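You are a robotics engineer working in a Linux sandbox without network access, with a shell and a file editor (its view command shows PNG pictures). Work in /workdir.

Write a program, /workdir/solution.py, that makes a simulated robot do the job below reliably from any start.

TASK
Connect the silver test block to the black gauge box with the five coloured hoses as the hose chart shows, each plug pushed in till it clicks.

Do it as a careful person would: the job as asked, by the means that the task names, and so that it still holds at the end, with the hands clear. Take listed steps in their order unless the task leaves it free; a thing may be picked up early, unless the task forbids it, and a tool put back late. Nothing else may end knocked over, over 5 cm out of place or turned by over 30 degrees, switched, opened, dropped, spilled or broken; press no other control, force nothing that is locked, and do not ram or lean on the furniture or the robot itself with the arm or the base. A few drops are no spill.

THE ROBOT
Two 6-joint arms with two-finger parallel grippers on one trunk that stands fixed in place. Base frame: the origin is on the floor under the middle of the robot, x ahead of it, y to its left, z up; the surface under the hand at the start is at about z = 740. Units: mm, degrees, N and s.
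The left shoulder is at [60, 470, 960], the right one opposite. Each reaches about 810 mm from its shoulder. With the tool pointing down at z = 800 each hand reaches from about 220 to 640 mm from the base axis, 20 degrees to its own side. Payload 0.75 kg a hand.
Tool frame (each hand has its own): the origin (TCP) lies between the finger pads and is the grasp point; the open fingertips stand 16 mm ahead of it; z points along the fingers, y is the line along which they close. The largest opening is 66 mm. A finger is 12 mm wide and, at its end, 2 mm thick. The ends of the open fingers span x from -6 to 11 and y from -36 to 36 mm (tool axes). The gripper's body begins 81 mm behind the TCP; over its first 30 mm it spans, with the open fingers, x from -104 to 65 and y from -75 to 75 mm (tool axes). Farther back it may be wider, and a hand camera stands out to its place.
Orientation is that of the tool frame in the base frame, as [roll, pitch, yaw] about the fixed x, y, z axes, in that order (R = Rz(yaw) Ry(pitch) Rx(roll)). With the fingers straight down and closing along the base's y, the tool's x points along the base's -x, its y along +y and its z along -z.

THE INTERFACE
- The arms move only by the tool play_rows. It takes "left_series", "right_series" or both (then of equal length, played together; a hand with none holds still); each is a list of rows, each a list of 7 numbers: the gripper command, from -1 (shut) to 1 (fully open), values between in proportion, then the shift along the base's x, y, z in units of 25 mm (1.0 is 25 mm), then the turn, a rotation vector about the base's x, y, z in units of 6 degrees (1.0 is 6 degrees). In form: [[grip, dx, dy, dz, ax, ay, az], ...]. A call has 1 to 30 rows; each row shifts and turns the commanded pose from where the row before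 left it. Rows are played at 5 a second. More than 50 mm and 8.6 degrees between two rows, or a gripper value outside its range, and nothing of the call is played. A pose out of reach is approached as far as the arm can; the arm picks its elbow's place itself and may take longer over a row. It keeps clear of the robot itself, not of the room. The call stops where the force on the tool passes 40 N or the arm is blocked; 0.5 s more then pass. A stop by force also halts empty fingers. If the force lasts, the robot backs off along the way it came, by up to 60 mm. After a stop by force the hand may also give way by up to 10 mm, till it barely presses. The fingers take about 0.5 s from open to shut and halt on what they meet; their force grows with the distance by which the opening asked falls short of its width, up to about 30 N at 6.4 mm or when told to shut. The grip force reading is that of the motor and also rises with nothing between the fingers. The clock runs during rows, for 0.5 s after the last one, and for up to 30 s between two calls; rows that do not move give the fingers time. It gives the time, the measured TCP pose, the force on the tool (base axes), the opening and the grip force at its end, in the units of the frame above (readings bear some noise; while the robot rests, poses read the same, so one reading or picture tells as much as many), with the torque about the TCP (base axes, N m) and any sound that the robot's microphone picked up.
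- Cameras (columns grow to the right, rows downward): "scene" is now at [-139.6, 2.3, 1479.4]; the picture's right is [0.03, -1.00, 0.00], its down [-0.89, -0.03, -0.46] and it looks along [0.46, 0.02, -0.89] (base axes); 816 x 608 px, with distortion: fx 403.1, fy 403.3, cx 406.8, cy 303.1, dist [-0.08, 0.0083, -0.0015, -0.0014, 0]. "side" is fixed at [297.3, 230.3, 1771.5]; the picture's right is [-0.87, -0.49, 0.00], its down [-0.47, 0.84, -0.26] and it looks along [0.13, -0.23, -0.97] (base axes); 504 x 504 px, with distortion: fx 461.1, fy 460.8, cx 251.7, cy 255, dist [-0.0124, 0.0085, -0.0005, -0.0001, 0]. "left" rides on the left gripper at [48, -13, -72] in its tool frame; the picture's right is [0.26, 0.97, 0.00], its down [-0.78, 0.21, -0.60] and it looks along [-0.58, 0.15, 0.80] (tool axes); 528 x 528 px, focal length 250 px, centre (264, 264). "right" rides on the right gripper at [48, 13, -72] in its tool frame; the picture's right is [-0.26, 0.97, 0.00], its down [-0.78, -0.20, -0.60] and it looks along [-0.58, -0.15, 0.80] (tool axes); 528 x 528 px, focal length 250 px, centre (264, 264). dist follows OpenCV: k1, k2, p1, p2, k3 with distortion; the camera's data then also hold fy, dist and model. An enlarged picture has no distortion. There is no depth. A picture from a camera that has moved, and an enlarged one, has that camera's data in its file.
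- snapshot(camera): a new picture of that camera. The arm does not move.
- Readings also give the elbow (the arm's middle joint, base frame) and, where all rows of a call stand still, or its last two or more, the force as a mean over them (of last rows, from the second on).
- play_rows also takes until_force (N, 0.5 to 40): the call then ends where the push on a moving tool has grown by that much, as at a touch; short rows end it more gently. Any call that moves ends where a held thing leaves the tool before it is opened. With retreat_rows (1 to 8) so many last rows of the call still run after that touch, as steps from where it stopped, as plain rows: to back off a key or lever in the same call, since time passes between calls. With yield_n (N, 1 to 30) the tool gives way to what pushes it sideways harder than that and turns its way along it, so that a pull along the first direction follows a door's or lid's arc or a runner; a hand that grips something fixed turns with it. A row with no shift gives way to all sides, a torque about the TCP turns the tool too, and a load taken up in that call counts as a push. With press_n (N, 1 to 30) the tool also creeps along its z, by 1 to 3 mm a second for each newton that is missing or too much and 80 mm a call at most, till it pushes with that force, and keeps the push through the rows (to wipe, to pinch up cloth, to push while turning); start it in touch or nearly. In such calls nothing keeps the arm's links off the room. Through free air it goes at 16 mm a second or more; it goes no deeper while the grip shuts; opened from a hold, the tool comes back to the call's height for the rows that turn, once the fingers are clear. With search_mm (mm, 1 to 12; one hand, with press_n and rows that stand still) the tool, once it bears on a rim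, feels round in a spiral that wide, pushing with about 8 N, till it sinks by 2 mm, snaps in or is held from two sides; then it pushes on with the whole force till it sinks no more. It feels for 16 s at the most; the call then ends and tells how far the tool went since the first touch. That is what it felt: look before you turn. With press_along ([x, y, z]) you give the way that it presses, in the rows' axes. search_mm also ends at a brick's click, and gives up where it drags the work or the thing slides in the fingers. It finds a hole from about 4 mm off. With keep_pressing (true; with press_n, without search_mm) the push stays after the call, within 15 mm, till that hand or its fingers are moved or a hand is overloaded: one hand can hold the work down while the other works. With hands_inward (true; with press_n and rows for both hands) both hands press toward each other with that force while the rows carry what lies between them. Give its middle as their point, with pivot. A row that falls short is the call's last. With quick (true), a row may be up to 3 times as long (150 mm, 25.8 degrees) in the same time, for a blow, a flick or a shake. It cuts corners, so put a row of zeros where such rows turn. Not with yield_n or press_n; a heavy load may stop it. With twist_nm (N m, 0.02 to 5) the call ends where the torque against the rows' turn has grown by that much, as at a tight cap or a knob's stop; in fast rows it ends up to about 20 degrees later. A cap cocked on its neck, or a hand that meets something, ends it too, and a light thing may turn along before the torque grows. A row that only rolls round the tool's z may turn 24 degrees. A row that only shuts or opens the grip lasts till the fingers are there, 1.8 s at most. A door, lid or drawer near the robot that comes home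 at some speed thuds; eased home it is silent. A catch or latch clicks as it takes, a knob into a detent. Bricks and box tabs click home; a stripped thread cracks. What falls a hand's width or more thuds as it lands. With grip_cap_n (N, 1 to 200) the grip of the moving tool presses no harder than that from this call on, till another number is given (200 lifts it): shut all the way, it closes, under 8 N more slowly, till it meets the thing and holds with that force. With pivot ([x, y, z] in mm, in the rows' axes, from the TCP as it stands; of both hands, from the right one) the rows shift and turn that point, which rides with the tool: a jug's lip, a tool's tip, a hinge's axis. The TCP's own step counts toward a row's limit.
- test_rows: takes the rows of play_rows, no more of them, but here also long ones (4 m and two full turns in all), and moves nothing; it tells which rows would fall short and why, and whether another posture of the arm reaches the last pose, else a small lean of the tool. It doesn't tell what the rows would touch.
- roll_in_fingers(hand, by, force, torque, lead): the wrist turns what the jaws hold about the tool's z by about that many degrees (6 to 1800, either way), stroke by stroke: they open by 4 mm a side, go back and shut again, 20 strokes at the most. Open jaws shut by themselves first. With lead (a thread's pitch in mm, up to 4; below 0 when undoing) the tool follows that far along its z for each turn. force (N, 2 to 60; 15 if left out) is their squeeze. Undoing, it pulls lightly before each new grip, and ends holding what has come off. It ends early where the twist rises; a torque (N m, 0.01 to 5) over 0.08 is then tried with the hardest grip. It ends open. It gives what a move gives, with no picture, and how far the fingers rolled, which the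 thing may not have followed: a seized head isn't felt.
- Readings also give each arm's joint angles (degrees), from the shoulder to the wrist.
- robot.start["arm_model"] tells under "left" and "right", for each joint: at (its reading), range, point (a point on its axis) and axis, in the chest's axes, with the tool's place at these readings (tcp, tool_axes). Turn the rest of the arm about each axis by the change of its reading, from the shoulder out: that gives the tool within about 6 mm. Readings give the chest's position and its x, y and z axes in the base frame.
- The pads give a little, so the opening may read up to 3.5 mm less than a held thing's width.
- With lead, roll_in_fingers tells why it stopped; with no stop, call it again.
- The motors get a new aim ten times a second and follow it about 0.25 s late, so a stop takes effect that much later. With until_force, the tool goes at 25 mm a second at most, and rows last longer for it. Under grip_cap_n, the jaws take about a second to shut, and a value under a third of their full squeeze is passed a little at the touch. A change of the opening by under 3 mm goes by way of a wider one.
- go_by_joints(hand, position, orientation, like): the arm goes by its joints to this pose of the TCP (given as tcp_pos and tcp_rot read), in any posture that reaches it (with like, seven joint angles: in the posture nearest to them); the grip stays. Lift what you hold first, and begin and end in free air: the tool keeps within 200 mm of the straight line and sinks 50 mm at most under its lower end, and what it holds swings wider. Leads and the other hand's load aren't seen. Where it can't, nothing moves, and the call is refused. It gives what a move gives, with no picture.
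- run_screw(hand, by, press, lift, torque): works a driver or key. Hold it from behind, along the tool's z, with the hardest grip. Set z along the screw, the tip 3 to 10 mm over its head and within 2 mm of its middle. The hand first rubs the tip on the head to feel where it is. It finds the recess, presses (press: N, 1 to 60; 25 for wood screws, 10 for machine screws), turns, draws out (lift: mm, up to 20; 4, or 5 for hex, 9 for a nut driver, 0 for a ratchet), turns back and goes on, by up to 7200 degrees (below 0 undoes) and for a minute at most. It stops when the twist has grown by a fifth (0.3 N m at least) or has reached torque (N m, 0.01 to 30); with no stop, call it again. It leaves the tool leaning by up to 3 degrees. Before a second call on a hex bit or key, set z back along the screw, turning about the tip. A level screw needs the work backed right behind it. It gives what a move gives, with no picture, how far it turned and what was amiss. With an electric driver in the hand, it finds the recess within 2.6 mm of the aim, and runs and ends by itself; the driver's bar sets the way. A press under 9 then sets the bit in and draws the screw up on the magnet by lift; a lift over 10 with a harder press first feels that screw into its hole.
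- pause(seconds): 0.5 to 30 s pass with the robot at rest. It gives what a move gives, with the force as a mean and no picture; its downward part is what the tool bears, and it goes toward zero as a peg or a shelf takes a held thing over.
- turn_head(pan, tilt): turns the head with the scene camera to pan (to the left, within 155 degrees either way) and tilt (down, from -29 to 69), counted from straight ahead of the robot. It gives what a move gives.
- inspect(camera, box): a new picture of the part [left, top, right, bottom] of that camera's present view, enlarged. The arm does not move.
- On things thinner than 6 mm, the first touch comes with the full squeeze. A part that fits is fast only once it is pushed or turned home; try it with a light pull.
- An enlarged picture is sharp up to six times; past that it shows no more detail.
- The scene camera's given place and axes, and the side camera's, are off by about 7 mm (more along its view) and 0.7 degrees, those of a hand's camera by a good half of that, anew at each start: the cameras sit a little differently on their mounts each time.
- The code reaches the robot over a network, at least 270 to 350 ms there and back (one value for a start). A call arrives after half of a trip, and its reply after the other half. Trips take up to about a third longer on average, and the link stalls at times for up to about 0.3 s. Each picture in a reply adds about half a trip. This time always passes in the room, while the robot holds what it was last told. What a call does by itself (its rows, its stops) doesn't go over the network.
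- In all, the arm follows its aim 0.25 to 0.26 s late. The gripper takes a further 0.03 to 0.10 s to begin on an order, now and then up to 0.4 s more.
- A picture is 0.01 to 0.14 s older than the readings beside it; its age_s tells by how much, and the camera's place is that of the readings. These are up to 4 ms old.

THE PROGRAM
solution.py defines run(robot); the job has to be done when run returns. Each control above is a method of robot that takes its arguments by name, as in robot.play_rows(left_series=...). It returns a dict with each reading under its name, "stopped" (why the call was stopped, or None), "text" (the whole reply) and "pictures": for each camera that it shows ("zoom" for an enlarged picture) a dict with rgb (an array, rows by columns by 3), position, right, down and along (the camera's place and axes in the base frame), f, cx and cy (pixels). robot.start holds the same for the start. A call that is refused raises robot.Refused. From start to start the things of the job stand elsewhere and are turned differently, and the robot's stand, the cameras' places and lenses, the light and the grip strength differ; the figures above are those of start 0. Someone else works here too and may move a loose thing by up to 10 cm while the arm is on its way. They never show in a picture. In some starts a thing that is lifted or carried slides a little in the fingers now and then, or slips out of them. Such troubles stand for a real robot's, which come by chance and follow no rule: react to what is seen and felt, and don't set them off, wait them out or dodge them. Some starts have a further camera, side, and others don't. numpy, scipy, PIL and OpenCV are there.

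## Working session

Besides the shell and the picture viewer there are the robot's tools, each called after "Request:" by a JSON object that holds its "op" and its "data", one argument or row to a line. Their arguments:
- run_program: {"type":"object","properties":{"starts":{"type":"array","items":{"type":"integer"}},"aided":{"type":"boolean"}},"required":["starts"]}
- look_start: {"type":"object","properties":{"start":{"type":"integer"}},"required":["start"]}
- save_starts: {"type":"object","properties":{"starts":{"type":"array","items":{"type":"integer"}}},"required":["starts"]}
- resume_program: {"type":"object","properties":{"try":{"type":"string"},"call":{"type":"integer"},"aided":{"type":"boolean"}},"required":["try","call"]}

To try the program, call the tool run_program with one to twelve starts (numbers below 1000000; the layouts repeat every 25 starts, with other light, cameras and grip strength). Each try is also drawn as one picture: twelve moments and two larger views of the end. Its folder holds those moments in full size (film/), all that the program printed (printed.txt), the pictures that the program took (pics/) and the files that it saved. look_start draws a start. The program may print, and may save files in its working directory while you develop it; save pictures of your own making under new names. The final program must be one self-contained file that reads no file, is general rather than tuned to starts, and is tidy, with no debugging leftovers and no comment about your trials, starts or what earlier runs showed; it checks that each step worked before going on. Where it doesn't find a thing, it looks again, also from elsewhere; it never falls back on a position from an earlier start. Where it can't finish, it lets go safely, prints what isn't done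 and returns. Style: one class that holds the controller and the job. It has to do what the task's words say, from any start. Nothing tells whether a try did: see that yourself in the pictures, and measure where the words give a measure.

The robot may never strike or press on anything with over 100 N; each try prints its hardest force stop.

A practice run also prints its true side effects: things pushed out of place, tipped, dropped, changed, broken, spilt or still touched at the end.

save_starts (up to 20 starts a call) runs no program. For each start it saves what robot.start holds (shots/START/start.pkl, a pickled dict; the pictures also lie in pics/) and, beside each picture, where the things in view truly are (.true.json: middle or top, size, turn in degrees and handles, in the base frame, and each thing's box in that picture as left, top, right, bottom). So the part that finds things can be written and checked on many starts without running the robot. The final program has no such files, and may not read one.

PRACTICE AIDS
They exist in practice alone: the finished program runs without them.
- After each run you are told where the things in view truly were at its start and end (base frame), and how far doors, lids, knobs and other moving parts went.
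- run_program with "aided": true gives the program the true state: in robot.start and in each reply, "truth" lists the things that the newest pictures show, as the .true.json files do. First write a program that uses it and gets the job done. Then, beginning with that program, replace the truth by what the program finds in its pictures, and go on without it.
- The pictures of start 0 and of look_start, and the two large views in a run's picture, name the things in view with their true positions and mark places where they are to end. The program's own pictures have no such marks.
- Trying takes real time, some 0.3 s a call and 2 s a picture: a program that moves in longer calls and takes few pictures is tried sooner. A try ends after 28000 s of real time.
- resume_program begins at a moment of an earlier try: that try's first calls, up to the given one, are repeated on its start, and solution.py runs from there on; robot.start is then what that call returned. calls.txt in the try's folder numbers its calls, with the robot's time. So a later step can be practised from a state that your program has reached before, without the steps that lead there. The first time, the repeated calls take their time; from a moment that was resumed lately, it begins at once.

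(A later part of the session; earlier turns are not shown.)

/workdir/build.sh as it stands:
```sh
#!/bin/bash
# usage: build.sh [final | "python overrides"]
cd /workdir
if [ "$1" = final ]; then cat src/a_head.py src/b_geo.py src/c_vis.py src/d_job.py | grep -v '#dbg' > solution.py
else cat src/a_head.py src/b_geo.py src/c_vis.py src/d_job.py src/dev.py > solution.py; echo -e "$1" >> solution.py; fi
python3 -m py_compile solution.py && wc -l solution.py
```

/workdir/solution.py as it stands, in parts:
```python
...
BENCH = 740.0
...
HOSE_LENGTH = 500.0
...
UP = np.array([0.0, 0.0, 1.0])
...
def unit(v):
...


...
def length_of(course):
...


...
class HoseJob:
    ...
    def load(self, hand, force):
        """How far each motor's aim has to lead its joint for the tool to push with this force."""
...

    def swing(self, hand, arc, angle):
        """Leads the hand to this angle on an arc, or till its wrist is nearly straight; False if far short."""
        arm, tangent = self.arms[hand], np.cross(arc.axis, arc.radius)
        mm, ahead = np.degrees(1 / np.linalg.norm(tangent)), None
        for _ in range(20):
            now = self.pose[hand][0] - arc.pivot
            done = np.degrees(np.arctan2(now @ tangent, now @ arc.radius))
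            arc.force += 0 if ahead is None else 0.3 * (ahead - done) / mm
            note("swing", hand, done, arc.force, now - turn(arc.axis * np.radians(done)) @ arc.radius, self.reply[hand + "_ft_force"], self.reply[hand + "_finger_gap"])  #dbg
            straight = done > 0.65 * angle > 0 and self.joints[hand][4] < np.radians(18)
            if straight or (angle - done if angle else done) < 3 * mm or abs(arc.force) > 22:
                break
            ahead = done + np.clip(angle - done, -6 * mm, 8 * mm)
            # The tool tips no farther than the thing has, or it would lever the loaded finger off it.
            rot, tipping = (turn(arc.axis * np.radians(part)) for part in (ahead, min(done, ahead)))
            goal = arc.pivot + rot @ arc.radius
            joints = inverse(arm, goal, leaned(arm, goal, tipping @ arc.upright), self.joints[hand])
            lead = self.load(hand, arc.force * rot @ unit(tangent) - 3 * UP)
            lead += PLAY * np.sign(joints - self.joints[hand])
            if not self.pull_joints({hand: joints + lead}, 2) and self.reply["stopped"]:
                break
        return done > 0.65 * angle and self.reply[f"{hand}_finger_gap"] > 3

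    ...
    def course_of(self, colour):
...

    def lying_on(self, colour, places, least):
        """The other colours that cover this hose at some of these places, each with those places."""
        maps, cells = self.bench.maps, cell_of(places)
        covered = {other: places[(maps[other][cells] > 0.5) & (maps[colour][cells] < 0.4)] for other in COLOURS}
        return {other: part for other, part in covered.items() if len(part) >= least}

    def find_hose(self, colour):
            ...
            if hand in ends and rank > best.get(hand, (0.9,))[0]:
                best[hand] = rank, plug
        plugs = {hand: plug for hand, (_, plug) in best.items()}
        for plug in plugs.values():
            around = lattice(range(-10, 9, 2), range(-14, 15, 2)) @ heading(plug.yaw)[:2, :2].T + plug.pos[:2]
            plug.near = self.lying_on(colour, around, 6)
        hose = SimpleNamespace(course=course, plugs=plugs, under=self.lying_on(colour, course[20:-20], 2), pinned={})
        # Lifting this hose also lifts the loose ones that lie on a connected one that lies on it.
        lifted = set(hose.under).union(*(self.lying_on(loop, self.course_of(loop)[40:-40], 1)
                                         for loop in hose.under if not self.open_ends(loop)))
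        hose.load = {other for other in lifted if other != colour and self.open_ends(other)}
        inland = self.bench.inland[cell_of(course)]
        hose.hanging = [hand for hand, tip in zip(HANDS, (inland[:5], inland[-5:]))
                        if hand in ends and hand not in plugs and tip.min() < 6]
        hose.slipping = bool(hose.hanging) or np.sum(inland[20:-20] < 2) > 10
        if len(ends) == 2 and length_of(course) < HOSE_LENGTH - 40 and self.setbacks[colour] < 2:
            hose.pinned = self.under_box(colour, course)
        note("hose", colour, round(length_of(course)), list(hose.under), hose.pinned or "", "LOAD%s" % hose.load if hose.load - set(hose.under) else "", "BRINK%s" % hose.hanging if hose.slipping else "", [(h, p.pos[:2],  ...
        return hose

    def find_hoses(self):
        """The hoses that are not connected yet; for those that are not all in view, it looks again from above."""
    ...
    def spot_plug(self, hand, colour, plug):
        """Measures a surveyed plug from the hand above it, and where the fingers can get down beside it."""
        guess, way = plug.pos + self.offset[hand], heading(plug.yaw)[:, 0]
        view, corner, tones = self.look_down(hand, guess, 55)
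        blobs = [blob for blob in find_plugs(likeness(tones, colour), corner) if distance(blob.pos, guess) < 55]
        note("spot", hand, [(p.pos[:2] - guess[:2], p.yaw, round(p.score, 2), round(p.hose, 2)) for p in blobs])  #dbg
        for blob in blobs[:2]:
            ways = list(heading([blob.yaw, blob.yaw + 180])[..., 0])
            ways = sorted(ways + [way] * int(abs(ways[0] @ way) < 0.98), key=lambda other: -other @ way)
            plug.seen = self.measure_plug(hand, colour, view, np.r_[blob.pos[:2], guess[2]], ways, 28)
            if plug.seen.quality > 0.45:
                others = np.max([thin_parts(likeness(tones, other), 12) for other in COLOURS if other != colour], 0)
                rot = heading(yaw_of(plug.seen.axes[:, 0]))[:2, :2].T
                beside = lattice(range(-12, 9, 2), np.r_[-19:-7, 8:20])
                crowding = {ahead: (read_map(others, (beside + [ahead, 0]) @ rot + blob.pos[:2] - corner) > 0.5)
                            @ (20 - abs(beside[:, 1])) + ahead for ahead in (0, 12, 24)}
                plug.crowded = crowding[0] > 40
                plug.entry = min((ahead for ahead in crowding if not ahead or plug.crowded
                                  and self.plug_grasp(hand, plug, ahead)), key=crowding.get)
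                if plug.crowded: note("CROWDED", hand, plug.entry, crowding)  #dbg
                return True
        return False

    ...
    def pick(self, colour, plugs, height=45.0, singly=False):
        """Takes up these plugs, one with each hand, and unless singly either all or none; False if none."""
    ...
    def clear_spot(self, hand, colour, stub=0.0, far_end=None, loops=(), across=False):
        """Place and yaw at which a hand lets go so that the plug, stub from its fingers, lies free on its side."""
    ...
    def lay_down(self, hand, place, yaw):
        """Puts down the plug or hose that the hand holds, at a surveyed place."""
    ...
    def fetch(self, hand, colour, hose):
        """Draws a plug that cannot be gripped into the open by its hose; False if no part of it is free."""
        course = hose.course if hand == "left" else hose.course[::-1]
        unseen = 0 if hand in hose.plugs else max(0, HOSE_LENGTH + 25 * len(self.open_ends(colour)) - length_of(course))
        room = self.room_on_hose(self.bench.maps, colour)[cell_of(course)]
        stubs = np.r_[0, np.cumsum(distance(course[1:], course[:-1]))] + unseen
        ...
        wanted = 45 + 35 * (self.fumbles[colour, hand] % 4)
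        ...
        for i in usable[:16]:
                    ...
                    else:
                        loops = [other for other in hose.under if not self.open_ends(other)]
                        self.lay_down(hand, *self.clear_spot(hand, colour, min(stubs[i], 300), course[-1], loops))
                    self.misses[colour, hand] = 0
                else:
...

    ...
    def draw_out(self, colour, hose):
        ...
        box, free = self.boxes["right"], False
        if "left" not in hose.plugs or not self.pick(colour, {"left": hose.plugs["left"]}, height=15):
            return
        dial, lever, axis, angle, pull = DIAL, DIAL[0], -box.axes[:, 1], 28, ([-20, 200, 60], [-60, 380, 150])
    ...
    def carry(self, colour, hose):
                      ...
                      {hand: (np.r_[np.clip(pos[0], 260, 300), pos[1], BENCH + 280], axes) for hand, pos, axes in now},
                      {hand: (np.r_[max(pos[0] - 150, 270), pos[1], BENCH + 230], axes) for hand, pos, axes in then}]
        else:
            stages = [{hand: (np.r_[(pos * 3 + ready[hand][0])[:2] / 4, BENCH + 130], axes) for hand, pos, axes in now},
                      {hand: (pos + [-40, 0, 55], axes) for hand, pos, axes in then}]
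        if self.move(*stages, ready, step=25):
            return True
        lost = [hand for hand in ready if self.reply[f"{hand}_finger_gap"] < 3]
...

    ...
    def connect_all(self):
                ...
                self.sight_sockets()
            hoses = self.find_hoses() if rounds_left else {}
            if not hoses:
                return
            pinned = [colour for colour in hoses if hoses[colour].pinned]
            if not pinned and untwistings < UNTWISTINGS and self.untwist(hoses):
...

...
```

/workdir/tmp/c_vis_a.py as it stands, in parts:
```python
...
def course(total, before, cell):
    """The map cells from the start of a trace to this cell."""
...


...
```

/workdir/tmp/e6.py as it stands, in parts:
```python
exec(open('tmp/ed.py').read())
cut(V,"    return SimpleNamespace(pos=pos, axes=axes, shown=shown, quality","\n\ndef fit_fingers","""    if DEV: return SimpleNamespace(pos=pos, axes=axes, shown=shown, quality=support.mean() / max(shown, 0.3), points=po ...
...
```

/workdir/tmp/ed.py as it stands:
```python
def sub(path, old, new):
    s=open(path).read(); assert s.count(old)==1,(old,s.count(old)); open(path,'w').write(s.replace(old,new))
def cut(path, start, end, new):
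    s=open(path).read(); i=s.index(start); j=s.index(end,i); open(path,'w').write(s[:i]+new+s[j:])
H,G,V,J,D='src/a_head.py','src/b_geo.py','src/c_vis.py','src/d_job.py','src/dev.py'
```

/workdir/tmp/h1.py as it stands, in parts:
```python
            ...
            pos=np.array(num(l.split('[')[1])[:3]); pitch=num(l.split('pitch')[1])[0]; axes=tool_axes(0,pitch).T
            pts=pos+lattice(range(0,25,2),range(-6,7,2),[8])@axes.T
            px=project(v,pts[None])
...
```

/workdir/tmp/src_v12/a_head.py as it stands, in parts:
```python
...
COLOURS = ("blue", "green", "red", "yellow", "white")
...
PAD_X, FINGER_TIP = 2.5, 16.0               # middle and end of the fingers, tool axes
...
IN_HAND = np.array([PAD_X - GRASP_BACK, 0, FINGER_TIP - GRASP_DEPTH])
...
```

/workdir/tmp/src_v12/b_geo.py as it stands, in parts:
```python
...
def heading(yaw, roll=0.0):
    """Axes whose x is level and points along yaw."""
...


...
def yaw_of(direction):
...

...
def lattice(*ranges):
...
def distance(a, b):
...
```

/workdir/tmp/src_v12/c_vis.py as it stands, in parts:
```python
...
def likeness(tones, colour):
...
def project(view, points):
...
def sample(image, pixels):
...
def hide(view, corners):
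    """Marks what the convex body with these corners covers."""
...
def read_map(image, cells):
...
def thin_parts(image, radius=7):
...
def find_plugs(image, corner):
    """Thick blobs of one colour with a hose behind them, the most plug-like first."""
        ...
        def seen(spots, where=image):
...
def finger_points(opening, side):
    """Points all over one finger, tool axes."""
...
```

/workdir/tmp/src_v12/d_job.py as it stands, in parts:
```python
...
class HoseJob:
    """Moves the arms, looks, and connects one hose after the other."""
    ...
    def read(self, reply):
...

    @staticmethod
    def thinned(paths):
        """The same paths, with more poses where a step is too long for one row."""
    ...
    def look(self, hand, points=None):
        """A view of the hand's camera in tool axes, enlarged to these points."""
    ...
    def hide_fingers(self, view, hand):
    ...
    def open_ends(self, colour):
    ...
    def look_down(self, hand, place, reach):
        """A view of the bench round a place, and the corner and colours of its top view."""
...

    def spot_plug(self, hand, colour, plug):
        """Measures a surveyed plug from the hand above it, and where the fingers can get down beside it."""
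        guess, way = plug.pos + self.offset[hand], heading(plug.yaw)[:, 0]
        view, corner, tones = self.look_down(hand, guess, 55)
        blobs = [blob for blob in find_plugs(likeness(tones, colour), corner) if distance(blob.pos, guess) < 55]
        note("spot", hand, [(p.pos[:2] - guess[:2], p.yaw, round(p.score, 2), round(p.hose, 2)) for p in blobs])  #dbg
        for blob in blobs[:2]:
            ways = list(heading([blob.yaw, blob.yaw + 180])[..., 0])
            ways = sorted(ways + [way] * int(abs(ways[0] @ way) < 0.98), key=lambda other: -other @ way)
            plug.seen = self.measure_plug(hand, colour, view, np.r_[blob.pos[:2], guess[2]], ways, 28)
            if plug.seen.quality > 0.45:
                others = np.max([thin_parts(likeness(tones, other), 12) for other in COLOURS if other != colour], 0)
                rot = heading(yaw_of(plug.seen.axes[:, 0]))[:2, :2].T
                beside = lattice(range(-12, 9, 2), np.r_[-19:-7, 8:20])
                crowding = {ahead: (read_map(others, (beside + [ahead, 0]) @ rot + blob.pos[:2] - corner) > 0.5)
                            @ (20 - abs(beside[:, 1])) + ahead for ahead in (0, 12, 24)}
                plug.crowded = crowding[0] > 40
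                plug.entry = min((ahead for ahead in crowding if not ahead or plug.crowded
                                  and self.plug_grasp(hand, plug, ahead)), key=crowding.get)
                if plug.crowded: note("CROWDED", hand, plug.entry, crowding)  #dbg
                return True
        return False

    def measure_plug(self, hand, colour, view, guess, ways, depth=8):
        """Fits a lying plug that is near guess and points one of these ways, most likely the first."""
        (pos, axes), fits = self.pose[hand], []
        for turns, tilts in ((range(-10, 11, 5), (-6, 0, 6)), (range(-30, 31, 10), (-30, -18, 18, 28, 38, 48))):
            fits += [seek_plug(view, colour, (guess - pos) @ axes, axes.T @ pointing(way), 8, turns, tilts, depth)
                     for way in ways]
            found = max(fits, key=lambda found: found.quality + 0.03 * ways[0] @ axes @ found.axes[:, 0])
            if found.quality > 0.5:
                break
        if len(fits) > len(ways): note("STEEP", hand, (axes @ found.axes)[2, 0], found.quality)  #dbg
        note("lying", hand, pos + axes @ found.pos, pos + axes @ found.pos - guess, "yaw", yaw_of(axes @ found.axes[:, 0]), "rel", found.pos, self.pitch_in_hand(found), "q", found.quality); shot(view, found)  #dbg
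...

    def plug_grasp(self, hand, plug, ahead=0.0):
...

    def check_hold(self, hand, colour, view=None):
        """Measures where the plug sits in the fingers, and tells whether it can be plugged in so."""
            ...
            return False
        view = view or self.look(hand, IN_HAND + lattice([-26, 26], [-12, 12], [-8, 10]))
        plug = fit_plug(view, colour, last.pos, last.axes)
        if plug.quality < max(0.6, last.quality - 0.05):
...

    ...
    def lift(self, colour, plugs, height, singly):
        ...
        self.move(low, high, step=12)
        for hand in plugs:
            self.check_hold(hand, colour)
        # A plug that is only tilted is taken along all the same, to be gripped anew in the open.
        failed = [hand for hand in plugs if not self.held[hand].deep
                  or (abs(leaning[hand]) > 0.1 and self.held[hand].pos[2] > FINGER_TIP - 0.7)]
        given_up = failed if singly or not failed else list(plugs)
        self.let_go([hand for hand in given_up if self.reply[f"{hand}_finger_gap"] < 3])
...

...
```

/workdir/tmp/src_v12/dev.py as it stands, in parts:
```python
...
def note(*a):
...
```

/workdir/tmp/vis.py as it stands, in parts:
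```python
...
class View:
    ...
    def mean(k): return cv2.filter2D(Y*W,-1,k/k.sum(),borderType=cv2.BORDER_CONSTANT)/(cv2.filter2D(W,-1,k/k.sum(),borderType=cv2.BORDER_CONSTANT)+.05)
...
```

View /workdir/tmp/a.png

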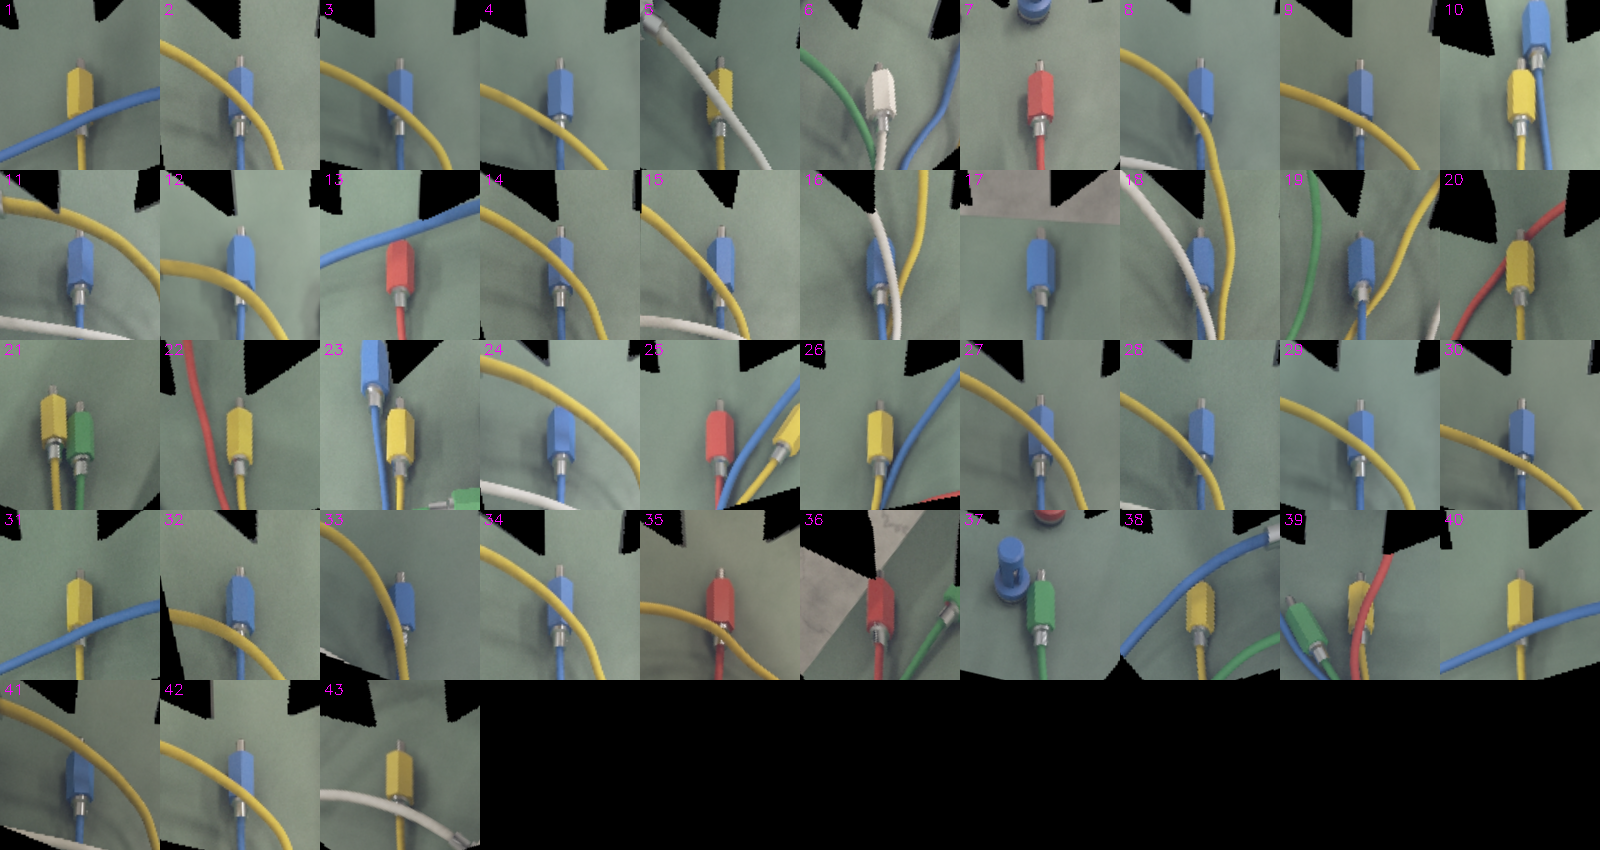

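```bash
cd /workdir && python3 - <<'E'
exec(open('tmp/ed.py').read())
s=open('tmp/h1.py').read()
i=s.index("            pts=pos+")
s=s[:i]+'''            key=(r[5:],h)
            for (run,t0,hh,oc) in CASES:
                if run==r[5:] and hh==h and 0<float(w[0])-t0<45:
                    for side in (1,-1): hide(v,finger_points(rec[h+'_finger_gap'],side))
                    res=[]
                    for xs,z in ((range(0,25,2),8),(range(-10,31,2),8),(range(0,31,2),4),(range(-12,37,2),8)):
                        px=project(v,(pos+lattice(xs,range(-8,9,2),[z])@axes.T)[None]); ok=sample(v.clear,px)[0]>0.9
                        res.append(round(float(((likeness(sample(v.tones,px)[0],oc)>0.5)*ok).mean()),2))
                    print(run,w[0],col,h,oc,res,L[i+1].split()[-1])
'''
s=s.replace("out=[]","""CASES=[('039_start1',290,'left','blue'),('039_start10',472,'right','yellow'),('039_start14',334,'right','white'),('039_start19',473,'right','yellow'),('039_start3',509,'right','yellow'),('039_start4',380,'left','blue'),('040_start10',653,'right','yellow'),('040_start10',653,'right','white'),('040_start10',759,'right','yellow'),('040_start46',535,'left','red'),('041_start53',605,'right','yellow'),('041_start59',426,'left','blue'),('041_start60',386,'right','yellow'),('046_start109',364,'right','yellow'),('046_start111',599,'right','yellow'),('046_start118',649,'right','blue'),('046_start119',695,'left','blue'),('046_start119',776,'left','red'),('048_start128',455,'right','yellow'),('048_start144',927,'left','white')]""")
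open('tmp/h3.py','w').write(s)
E
python3 tmp/h3.py 039 040 041 046 048
```

```text
039_start1 317.5 yellow left blue [0.0, 0.0, 0.0, 0.0] o064
039_start10 499.7 blue right yellow [0.0, 0.0, 0.0, 0.0] o108
039_start14 360.9 yellow right white [0.02, 0.01, 0.01, 0.01] o074
039_start19 501.9 blue right yellow [0.0, 0.0, 0.0, 0.0] o094
039_start3 528.9 blue right yellow [0.0, 0.0, 0.0, 0.0] o101
039_start4 399.7 red left blue [0.21, 0.13, 0.18, 0.11] o069
040_start10 688.1 blue right yellow [0.0, 0.0, 0.0, 0.0] o139
040_start10 688.1 blue right white [0.02, 0.01, 0.02, 0.01] o139
040_start10 776.8 blue right yellow [0.0, 0.0, 0.0, 0.0] o153
040_start46 565.6 yellow left red [0.0, 0.0, 0.0, 0.0] o093
041_start53 628.1 blue right yellow [0.0, 0.0, 0.0, 0.0] o125
041_start59 455.6 red left blue [0.0, 0.0, 0.0, 0.0] o080
041_start60 421.2 blue right yellow [0.0, 0.0, 0.0, 0.0] o084
046_start109 392.4 blue right yellow [0.0, 0.0, 0.0, 0.0] o082
046_start111 629.7 red right yellow [0.0, 0.0, 0.0, 0.0] o121
046_start118 679.7 green right blue [0.03, 0.1, 0.01, 0.12] o123
046_start119 720.6 yellow left blue [0.26, 0.16, 0.23, 0.13] o120
046_start119 799.6 yellow left red [0.13, 0.15, 0.15, 0.14] o130
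048_start128 490.6 blue right yellow [0.18, 0.11, 0.19, 0.09] o092
048_start144 945.2 yellow left white [0.01, 0.01, 0.02, 0.0] o134
```

```bash
cd /workdir && python3 - <<'E'
exec(open('tmp/ed.py').read())
cut(J,'''    def spot_plug(self, hand, colour, plug):''','''    def measure_plug(''','''    def spot_plug(self, hand, colour, plug):
        """Measures a surveyed plug from the hand above it; False if it is not seen or the fingers find no way in."""
        guess, way = plug.pos + self.offset[hand], heading(plug.yaw)[:, 0]
        view, corner, tones = self.look_down(hand, guess, 65)
        blobs = [blob for blob in find_plugs(likeness(tones, colour), corner) if distance(blob.pos, guess) < 55]
        note("spot", hand, [(p.pos[:2] - guess[:2], p.yaw, round(p.score, 2), round(p.hose, 2)) for p in blobs])  #dbg
        for blob in blobs[:2]:
            ways = list(heading([blob.yaw, blob.yaw + 180])[..., 0])
            ways = sorted(ways + [way] * int(abs(ways[0] @ way) < 0.98), key=lambda other: -other @ way)
            plug.seen = self.measure_plug(hand, colour, view, np.r_[blob.pos[:2], guess[2]], ways, 28)
            if plug.seen.quality > 0.45:
                return self.find_entry(hand, colour, plug, tones, blob.pos[:2] - corner)
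        return False

    def find_entry(self, hand, colour, plug, tones, cell):
        """Chooses how far ahead of the plug the fingers go down, to sweep other hoses back from it."""
        beside, aheads = lattice(range(-12, 9, 2), np.r_[-19:-7, 8:20]), np.arange(0, 49, 12)
        cells = (beside + aheads[:, None, None] * [1, 0]) @ heading(yaw_of(plug.seen.axes[:, 0]))[:2, :2].T + cell
        covers = {other: (read_map(thin_parts(likeness(tones, other), 12), cells) > 0.5) @ (20 - abs(beside[:, 1]))
                  for other in COLOURS if other != colour}
        # A connected hose that the fingers took along would drag the boxes.
        plug.tied = [other for other in covers if len(self.open_ends(other)) < 2 and covers[other][:2].max() > 40]
        tied = sum((covers[other] for other in plug.tied), 0 * aheads)
        crowding = sum(covers.values())
        plug.crowded = crowding[0] > 40 or bool(plug.tied)
        count = 5 if plug.tied else 3 if plug.crowded else 1
        count = next((i for i in range(1, count) if not self.plug_grasp(hand, plug, aheads[i])), count)
        best = np.argmin((crowding + aheads + 0.5 * np.r_[tied[1:], 0])[:count])
        plug.entry = aheads[best]
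        if plug.crowded: note("CROWDED", hand, plug.entry, crowding, plug.tied, tied, count)  #dbg
        return tied[best] < 150

''')
sub(J,'''    def check_hold(self, hand, colour, view=None):''','''    def check_hold(self, hand, colour, view):''')
sub(J,'''        view = view or self.look(hand, IN_HAND + lattice([-26, 26], [-12, 12], [-8, 10]))
''','')
sub(J,'''    @staticmethod
    def pitch_in_hand(plug):''','''    def has_caught(self, hand, view, colours):
        """Whether a hose of one of these colours lies on the held plug or across its pin."""
        plug = self.held[hand]
        pixels = project(view, plug.pos + lattice(range(0, 31, 2), range(-8, 9, 2), [4]) @ plug.axes.T)[None]
        tones = sample(view.tones * self.hide_fingers(view, hand).clear[..., None], pixels)
        note("caught?", hand, [(c, np.mean(likeness(tones, c) > 0.5).round(2)) for c in colours]) if colours else None  #dbg
        return any(np.mean(likeness(tones, colour) > 0.5) > 0.08 for colour in colours)

    @staticmethod
    def pitch_in_hand(plug):''')
sub(J,'''        for hand in plugs:
            self.check_hold(hand, colour)
        # A plug that is only tilted is taken along all the same, to be gripped anew in the open.
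        failed = [hand for hand in plugs if not self.held[hand].deep
                  or (abs(leaning[hand]) > 0.1 and self.held[hand].pos[2] > FINGER_TIP - 0.7)]
''','''        failed = []
        for hand, plug in plugs.items():
            view = self.look(hand, IN_HAND + lattice([-26, 26], [-12, 12], [-8, 10]))
            self.check_hold(hand, colour, view)
            # A plug that is only tilted is taken along all the same, to be gripped anew in the open.
            if (not self.held[hand].deep or self.has_caught(hand, view, plug.tied)
                    or (abs(leaning[hand]) > 0.1 and self.held[hand].pos[2] > FINGER_TIP - 0.7)):
                failed.append(hand)
''')
E
grep -n "pointPolygonTest" -B3 -A4 src/d_job.py; grep -n "plug.near\|\.near" src/d_job.py
```

```text
694-            score -= 0.6 * np.maximum(0, abs(turns) - 30) + 0.1 * abs(distance(places, now) - 70)
695-        for loop in loops:
696-            # Fingers that stand within a connected hose would pull it out of its socket beyond its reach.
697:            if cv2.pointPolygonTest(np.float32(self.course_of(loop)), now[:2], False) > 0:
698-                span = sum(distance(places, self.socket(end, loop)) for end in HANDS)
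699-                score -= 3 * np.maximum(0, span - HOSE_LENGTH)
700-        return places[score.argmax()], yaws[score.argmax()]
701-
360:            plug.near = self.lying_on(colour, around, 6)
372:        note("hose", colour, round(length_of(course)), list(hose.under), hose.pinned or "", "LOAD%s" % hose.load if hose.load - set(hose.under) else "", "BRINK%s" % hose.hanging if hose.slipping else "", [(h, p.pos[:2], p.yaw, round(p.score, 2), list(p.near)) for h, p in plugs.items()])  #dbg
1069:                    + sum(5 * (later in plug.near) for plug in hose.plugs.values()) + 9 * (later in hose.load)
1086:            free = plug and self.misses[colour, hand] < (2 if plug.near else 3) and self.grip_pitch(hand, colour, plug)
```

```bash
cd /workdir && python3 - <<'E'
exec(open('tmp/ed.py').read())
sub(J,'self.look_down(hand, guess, 65)','self.look_down(hand, guess, 55)')
sub(J,'''            if cv2.pointPolygonTest(np.float32(self.course_of(loop)), now[:2], False) > 0:
''','''            if self.within(loop, now):
''')
sub(J,'''    def lying_on(self, colour, places, least):''','''    def within(self, loop, place):
        return cv2.pointPolygonTest(np.float32(self.course_of(loop)), place[:2], False) > 0

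    def lying_on(self, colour, places, least):''')
sub(J,'''        lifted = set(hose.under).union(*(self.lying_on(loop, self.course_of(loop)[40:-40], 1)
                                         for loop in hose.under if not self.open_ends(loop)))
''','''        hose.loops = [other for other in hose.under if not self.open_ends(other)]
        lifted = set(hose.under).union(*(self.lying_on(loop, self.course_of(loop)[40:-40], 1) for loop in hose.loops))
''')
sub(J,'''                        loops = [other for other in hose.under if not self.open_ends(other)]
                        self.lay_down(hand, *self.clear_spot(hand, colour, min(stubs[i], 300), course[-1], loops))
''','''                        self.lay_down(hand, *self.clear_spot(hand, colour, min(stubs[i], 300), course[-1], hose.loops))
''')
sub(J,'''                      {hand: (np.r_[max(pos[0] - 150, 270), pos[1], BENCH + 230], axes) for hand, pos, axes in then}]
''','''                      {hand: (np.r_[max(pos[0] - 150, 270), pos[1], BENCH + 230], axes) for hand, pos, axes in then}]
            if any(self.within(loop, plug.pos + plug.entry * heading(plug.yaw)[:, 0])
                   for loop in hose.loops for plug in hose.plugs.values()):
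                note("RINGED")  #dbg
                del stages[1]       # a loop that a hand has reached through cannot slide off, so the hose stays slack
''')
sub(J,'''        mm, ahead = np.degrees(1 / np.linalg.norm(tangent)), None
''','''        mm, ahead, lift = np.degrees(1 / np.linalg.norm(tangent)), None, -3.0
''')
sub(J,'''            lead = self.load(hand, arc.force * rot @ unit(tangent) - 3 * UP)
''','''            if angle:
                # A light push down keeps the fingers on; a heavy one would only make the tipping harder.
                lift = np.clip(lift + 0.6 * (self.reply[f"{hand}_ft_force"][2] - 3), -3, 9)
            lead = self.load(hand, arc.force * rot @ unit(tangent) + lift * UP)
''')
sub(J,'''note("swing", hand, done, arc.force,''','''note("swing", hand, done, arc.force, lift,''')
sub(J,'''        if len(ends) == 2 and length_of(course) < HOSE_LENGTH - 40 and self.setbacks[colour] < 2:
''','''        if len(ends) == 2 and length_of(course) < HOSE_LENGTH - 40 and "left" in plugs:
''')
sub(J,'''        if "left" not in hose.plugs or not self.pick(colour, {"left": hose.plugs["left"]}, height=15):
''','''        if not self.pick(colour, {"left": hose.plugs["left"]}, height=15):
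''')
sub(J,'''            hoses = self.find_hoses() if rounds_left else {}
            if not hoses:
''','''            hoses = self.find_hoses() if rounds_left else {}
            hoses = {colour: hose for colour, hose in hoses.items() if not hose.pinned or self.setbacks[colour] < 4}
            if not hoses:
''')
E
./build.sh "ROUNDS=20" && cp solution.py tmp/sol_v13a.py; grep -n "turn_head\|inspect" runs/048_start128/calls.txt | sed -n 1,3p; awk '$0 ~ /^ *3(3[5-9]|4[0-2])[ :]/' runs/048_start128/calls.txt | cut -c1-120; cat tmp/resume.py
```

```text
1832 solution.py
5:5 10.8 s turn_head
7:7 11.6 s inspect
8:8 12.0 s inspect
335 455.6 s play_rows
336 455.9 s inspect
337 457.5 s inspect
338 459.6 s test_rows
339 459.9 s test_rows
340 460.2 s test_rows
341 460.5 s test_rows
342 462.5 s play_rows
ROUNDS=7
_init = HoseJob.__init__
def _resumed(self, robot):
    st = dict(robot.start)
    st.update({k: v for k, v in robot.play_rows(left_series=[[1, 0, 0, 0, 0, 0, 0]] * 5, right_series=[[1, 0, 0, 0, 0, 0, 0]] * 5).items() if k != 'pictures'})
    st['pictures'] = {h: robot.snapshot(camera=h)['pictures'][h] for h in HANDS}; robot.start = st
    _init(self, robot)
    self.latched = {(c, h) for c in COLOURS for h in HANDS}
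HoseJob.__init__ = _resumed
```

```bash
cd /workdir && cat > tmp/exp_pin.py <<'E'
ROUNDS=12
_fh = HoseJob.find_hoses
def _find_hoses(self):
    hoses = _fh(self)
    if any(h.pinned for h in hoses.values()): self.was_pinned = True
    elif getattr(self, 'was_pinned', False): note('FREED'); return {}
    return hoses
HoseJob.find_hoses = _find_hoses
E
./build.sh "$(cat tmp/exp_pin.py)"
```

```text
1839 solution.py
```

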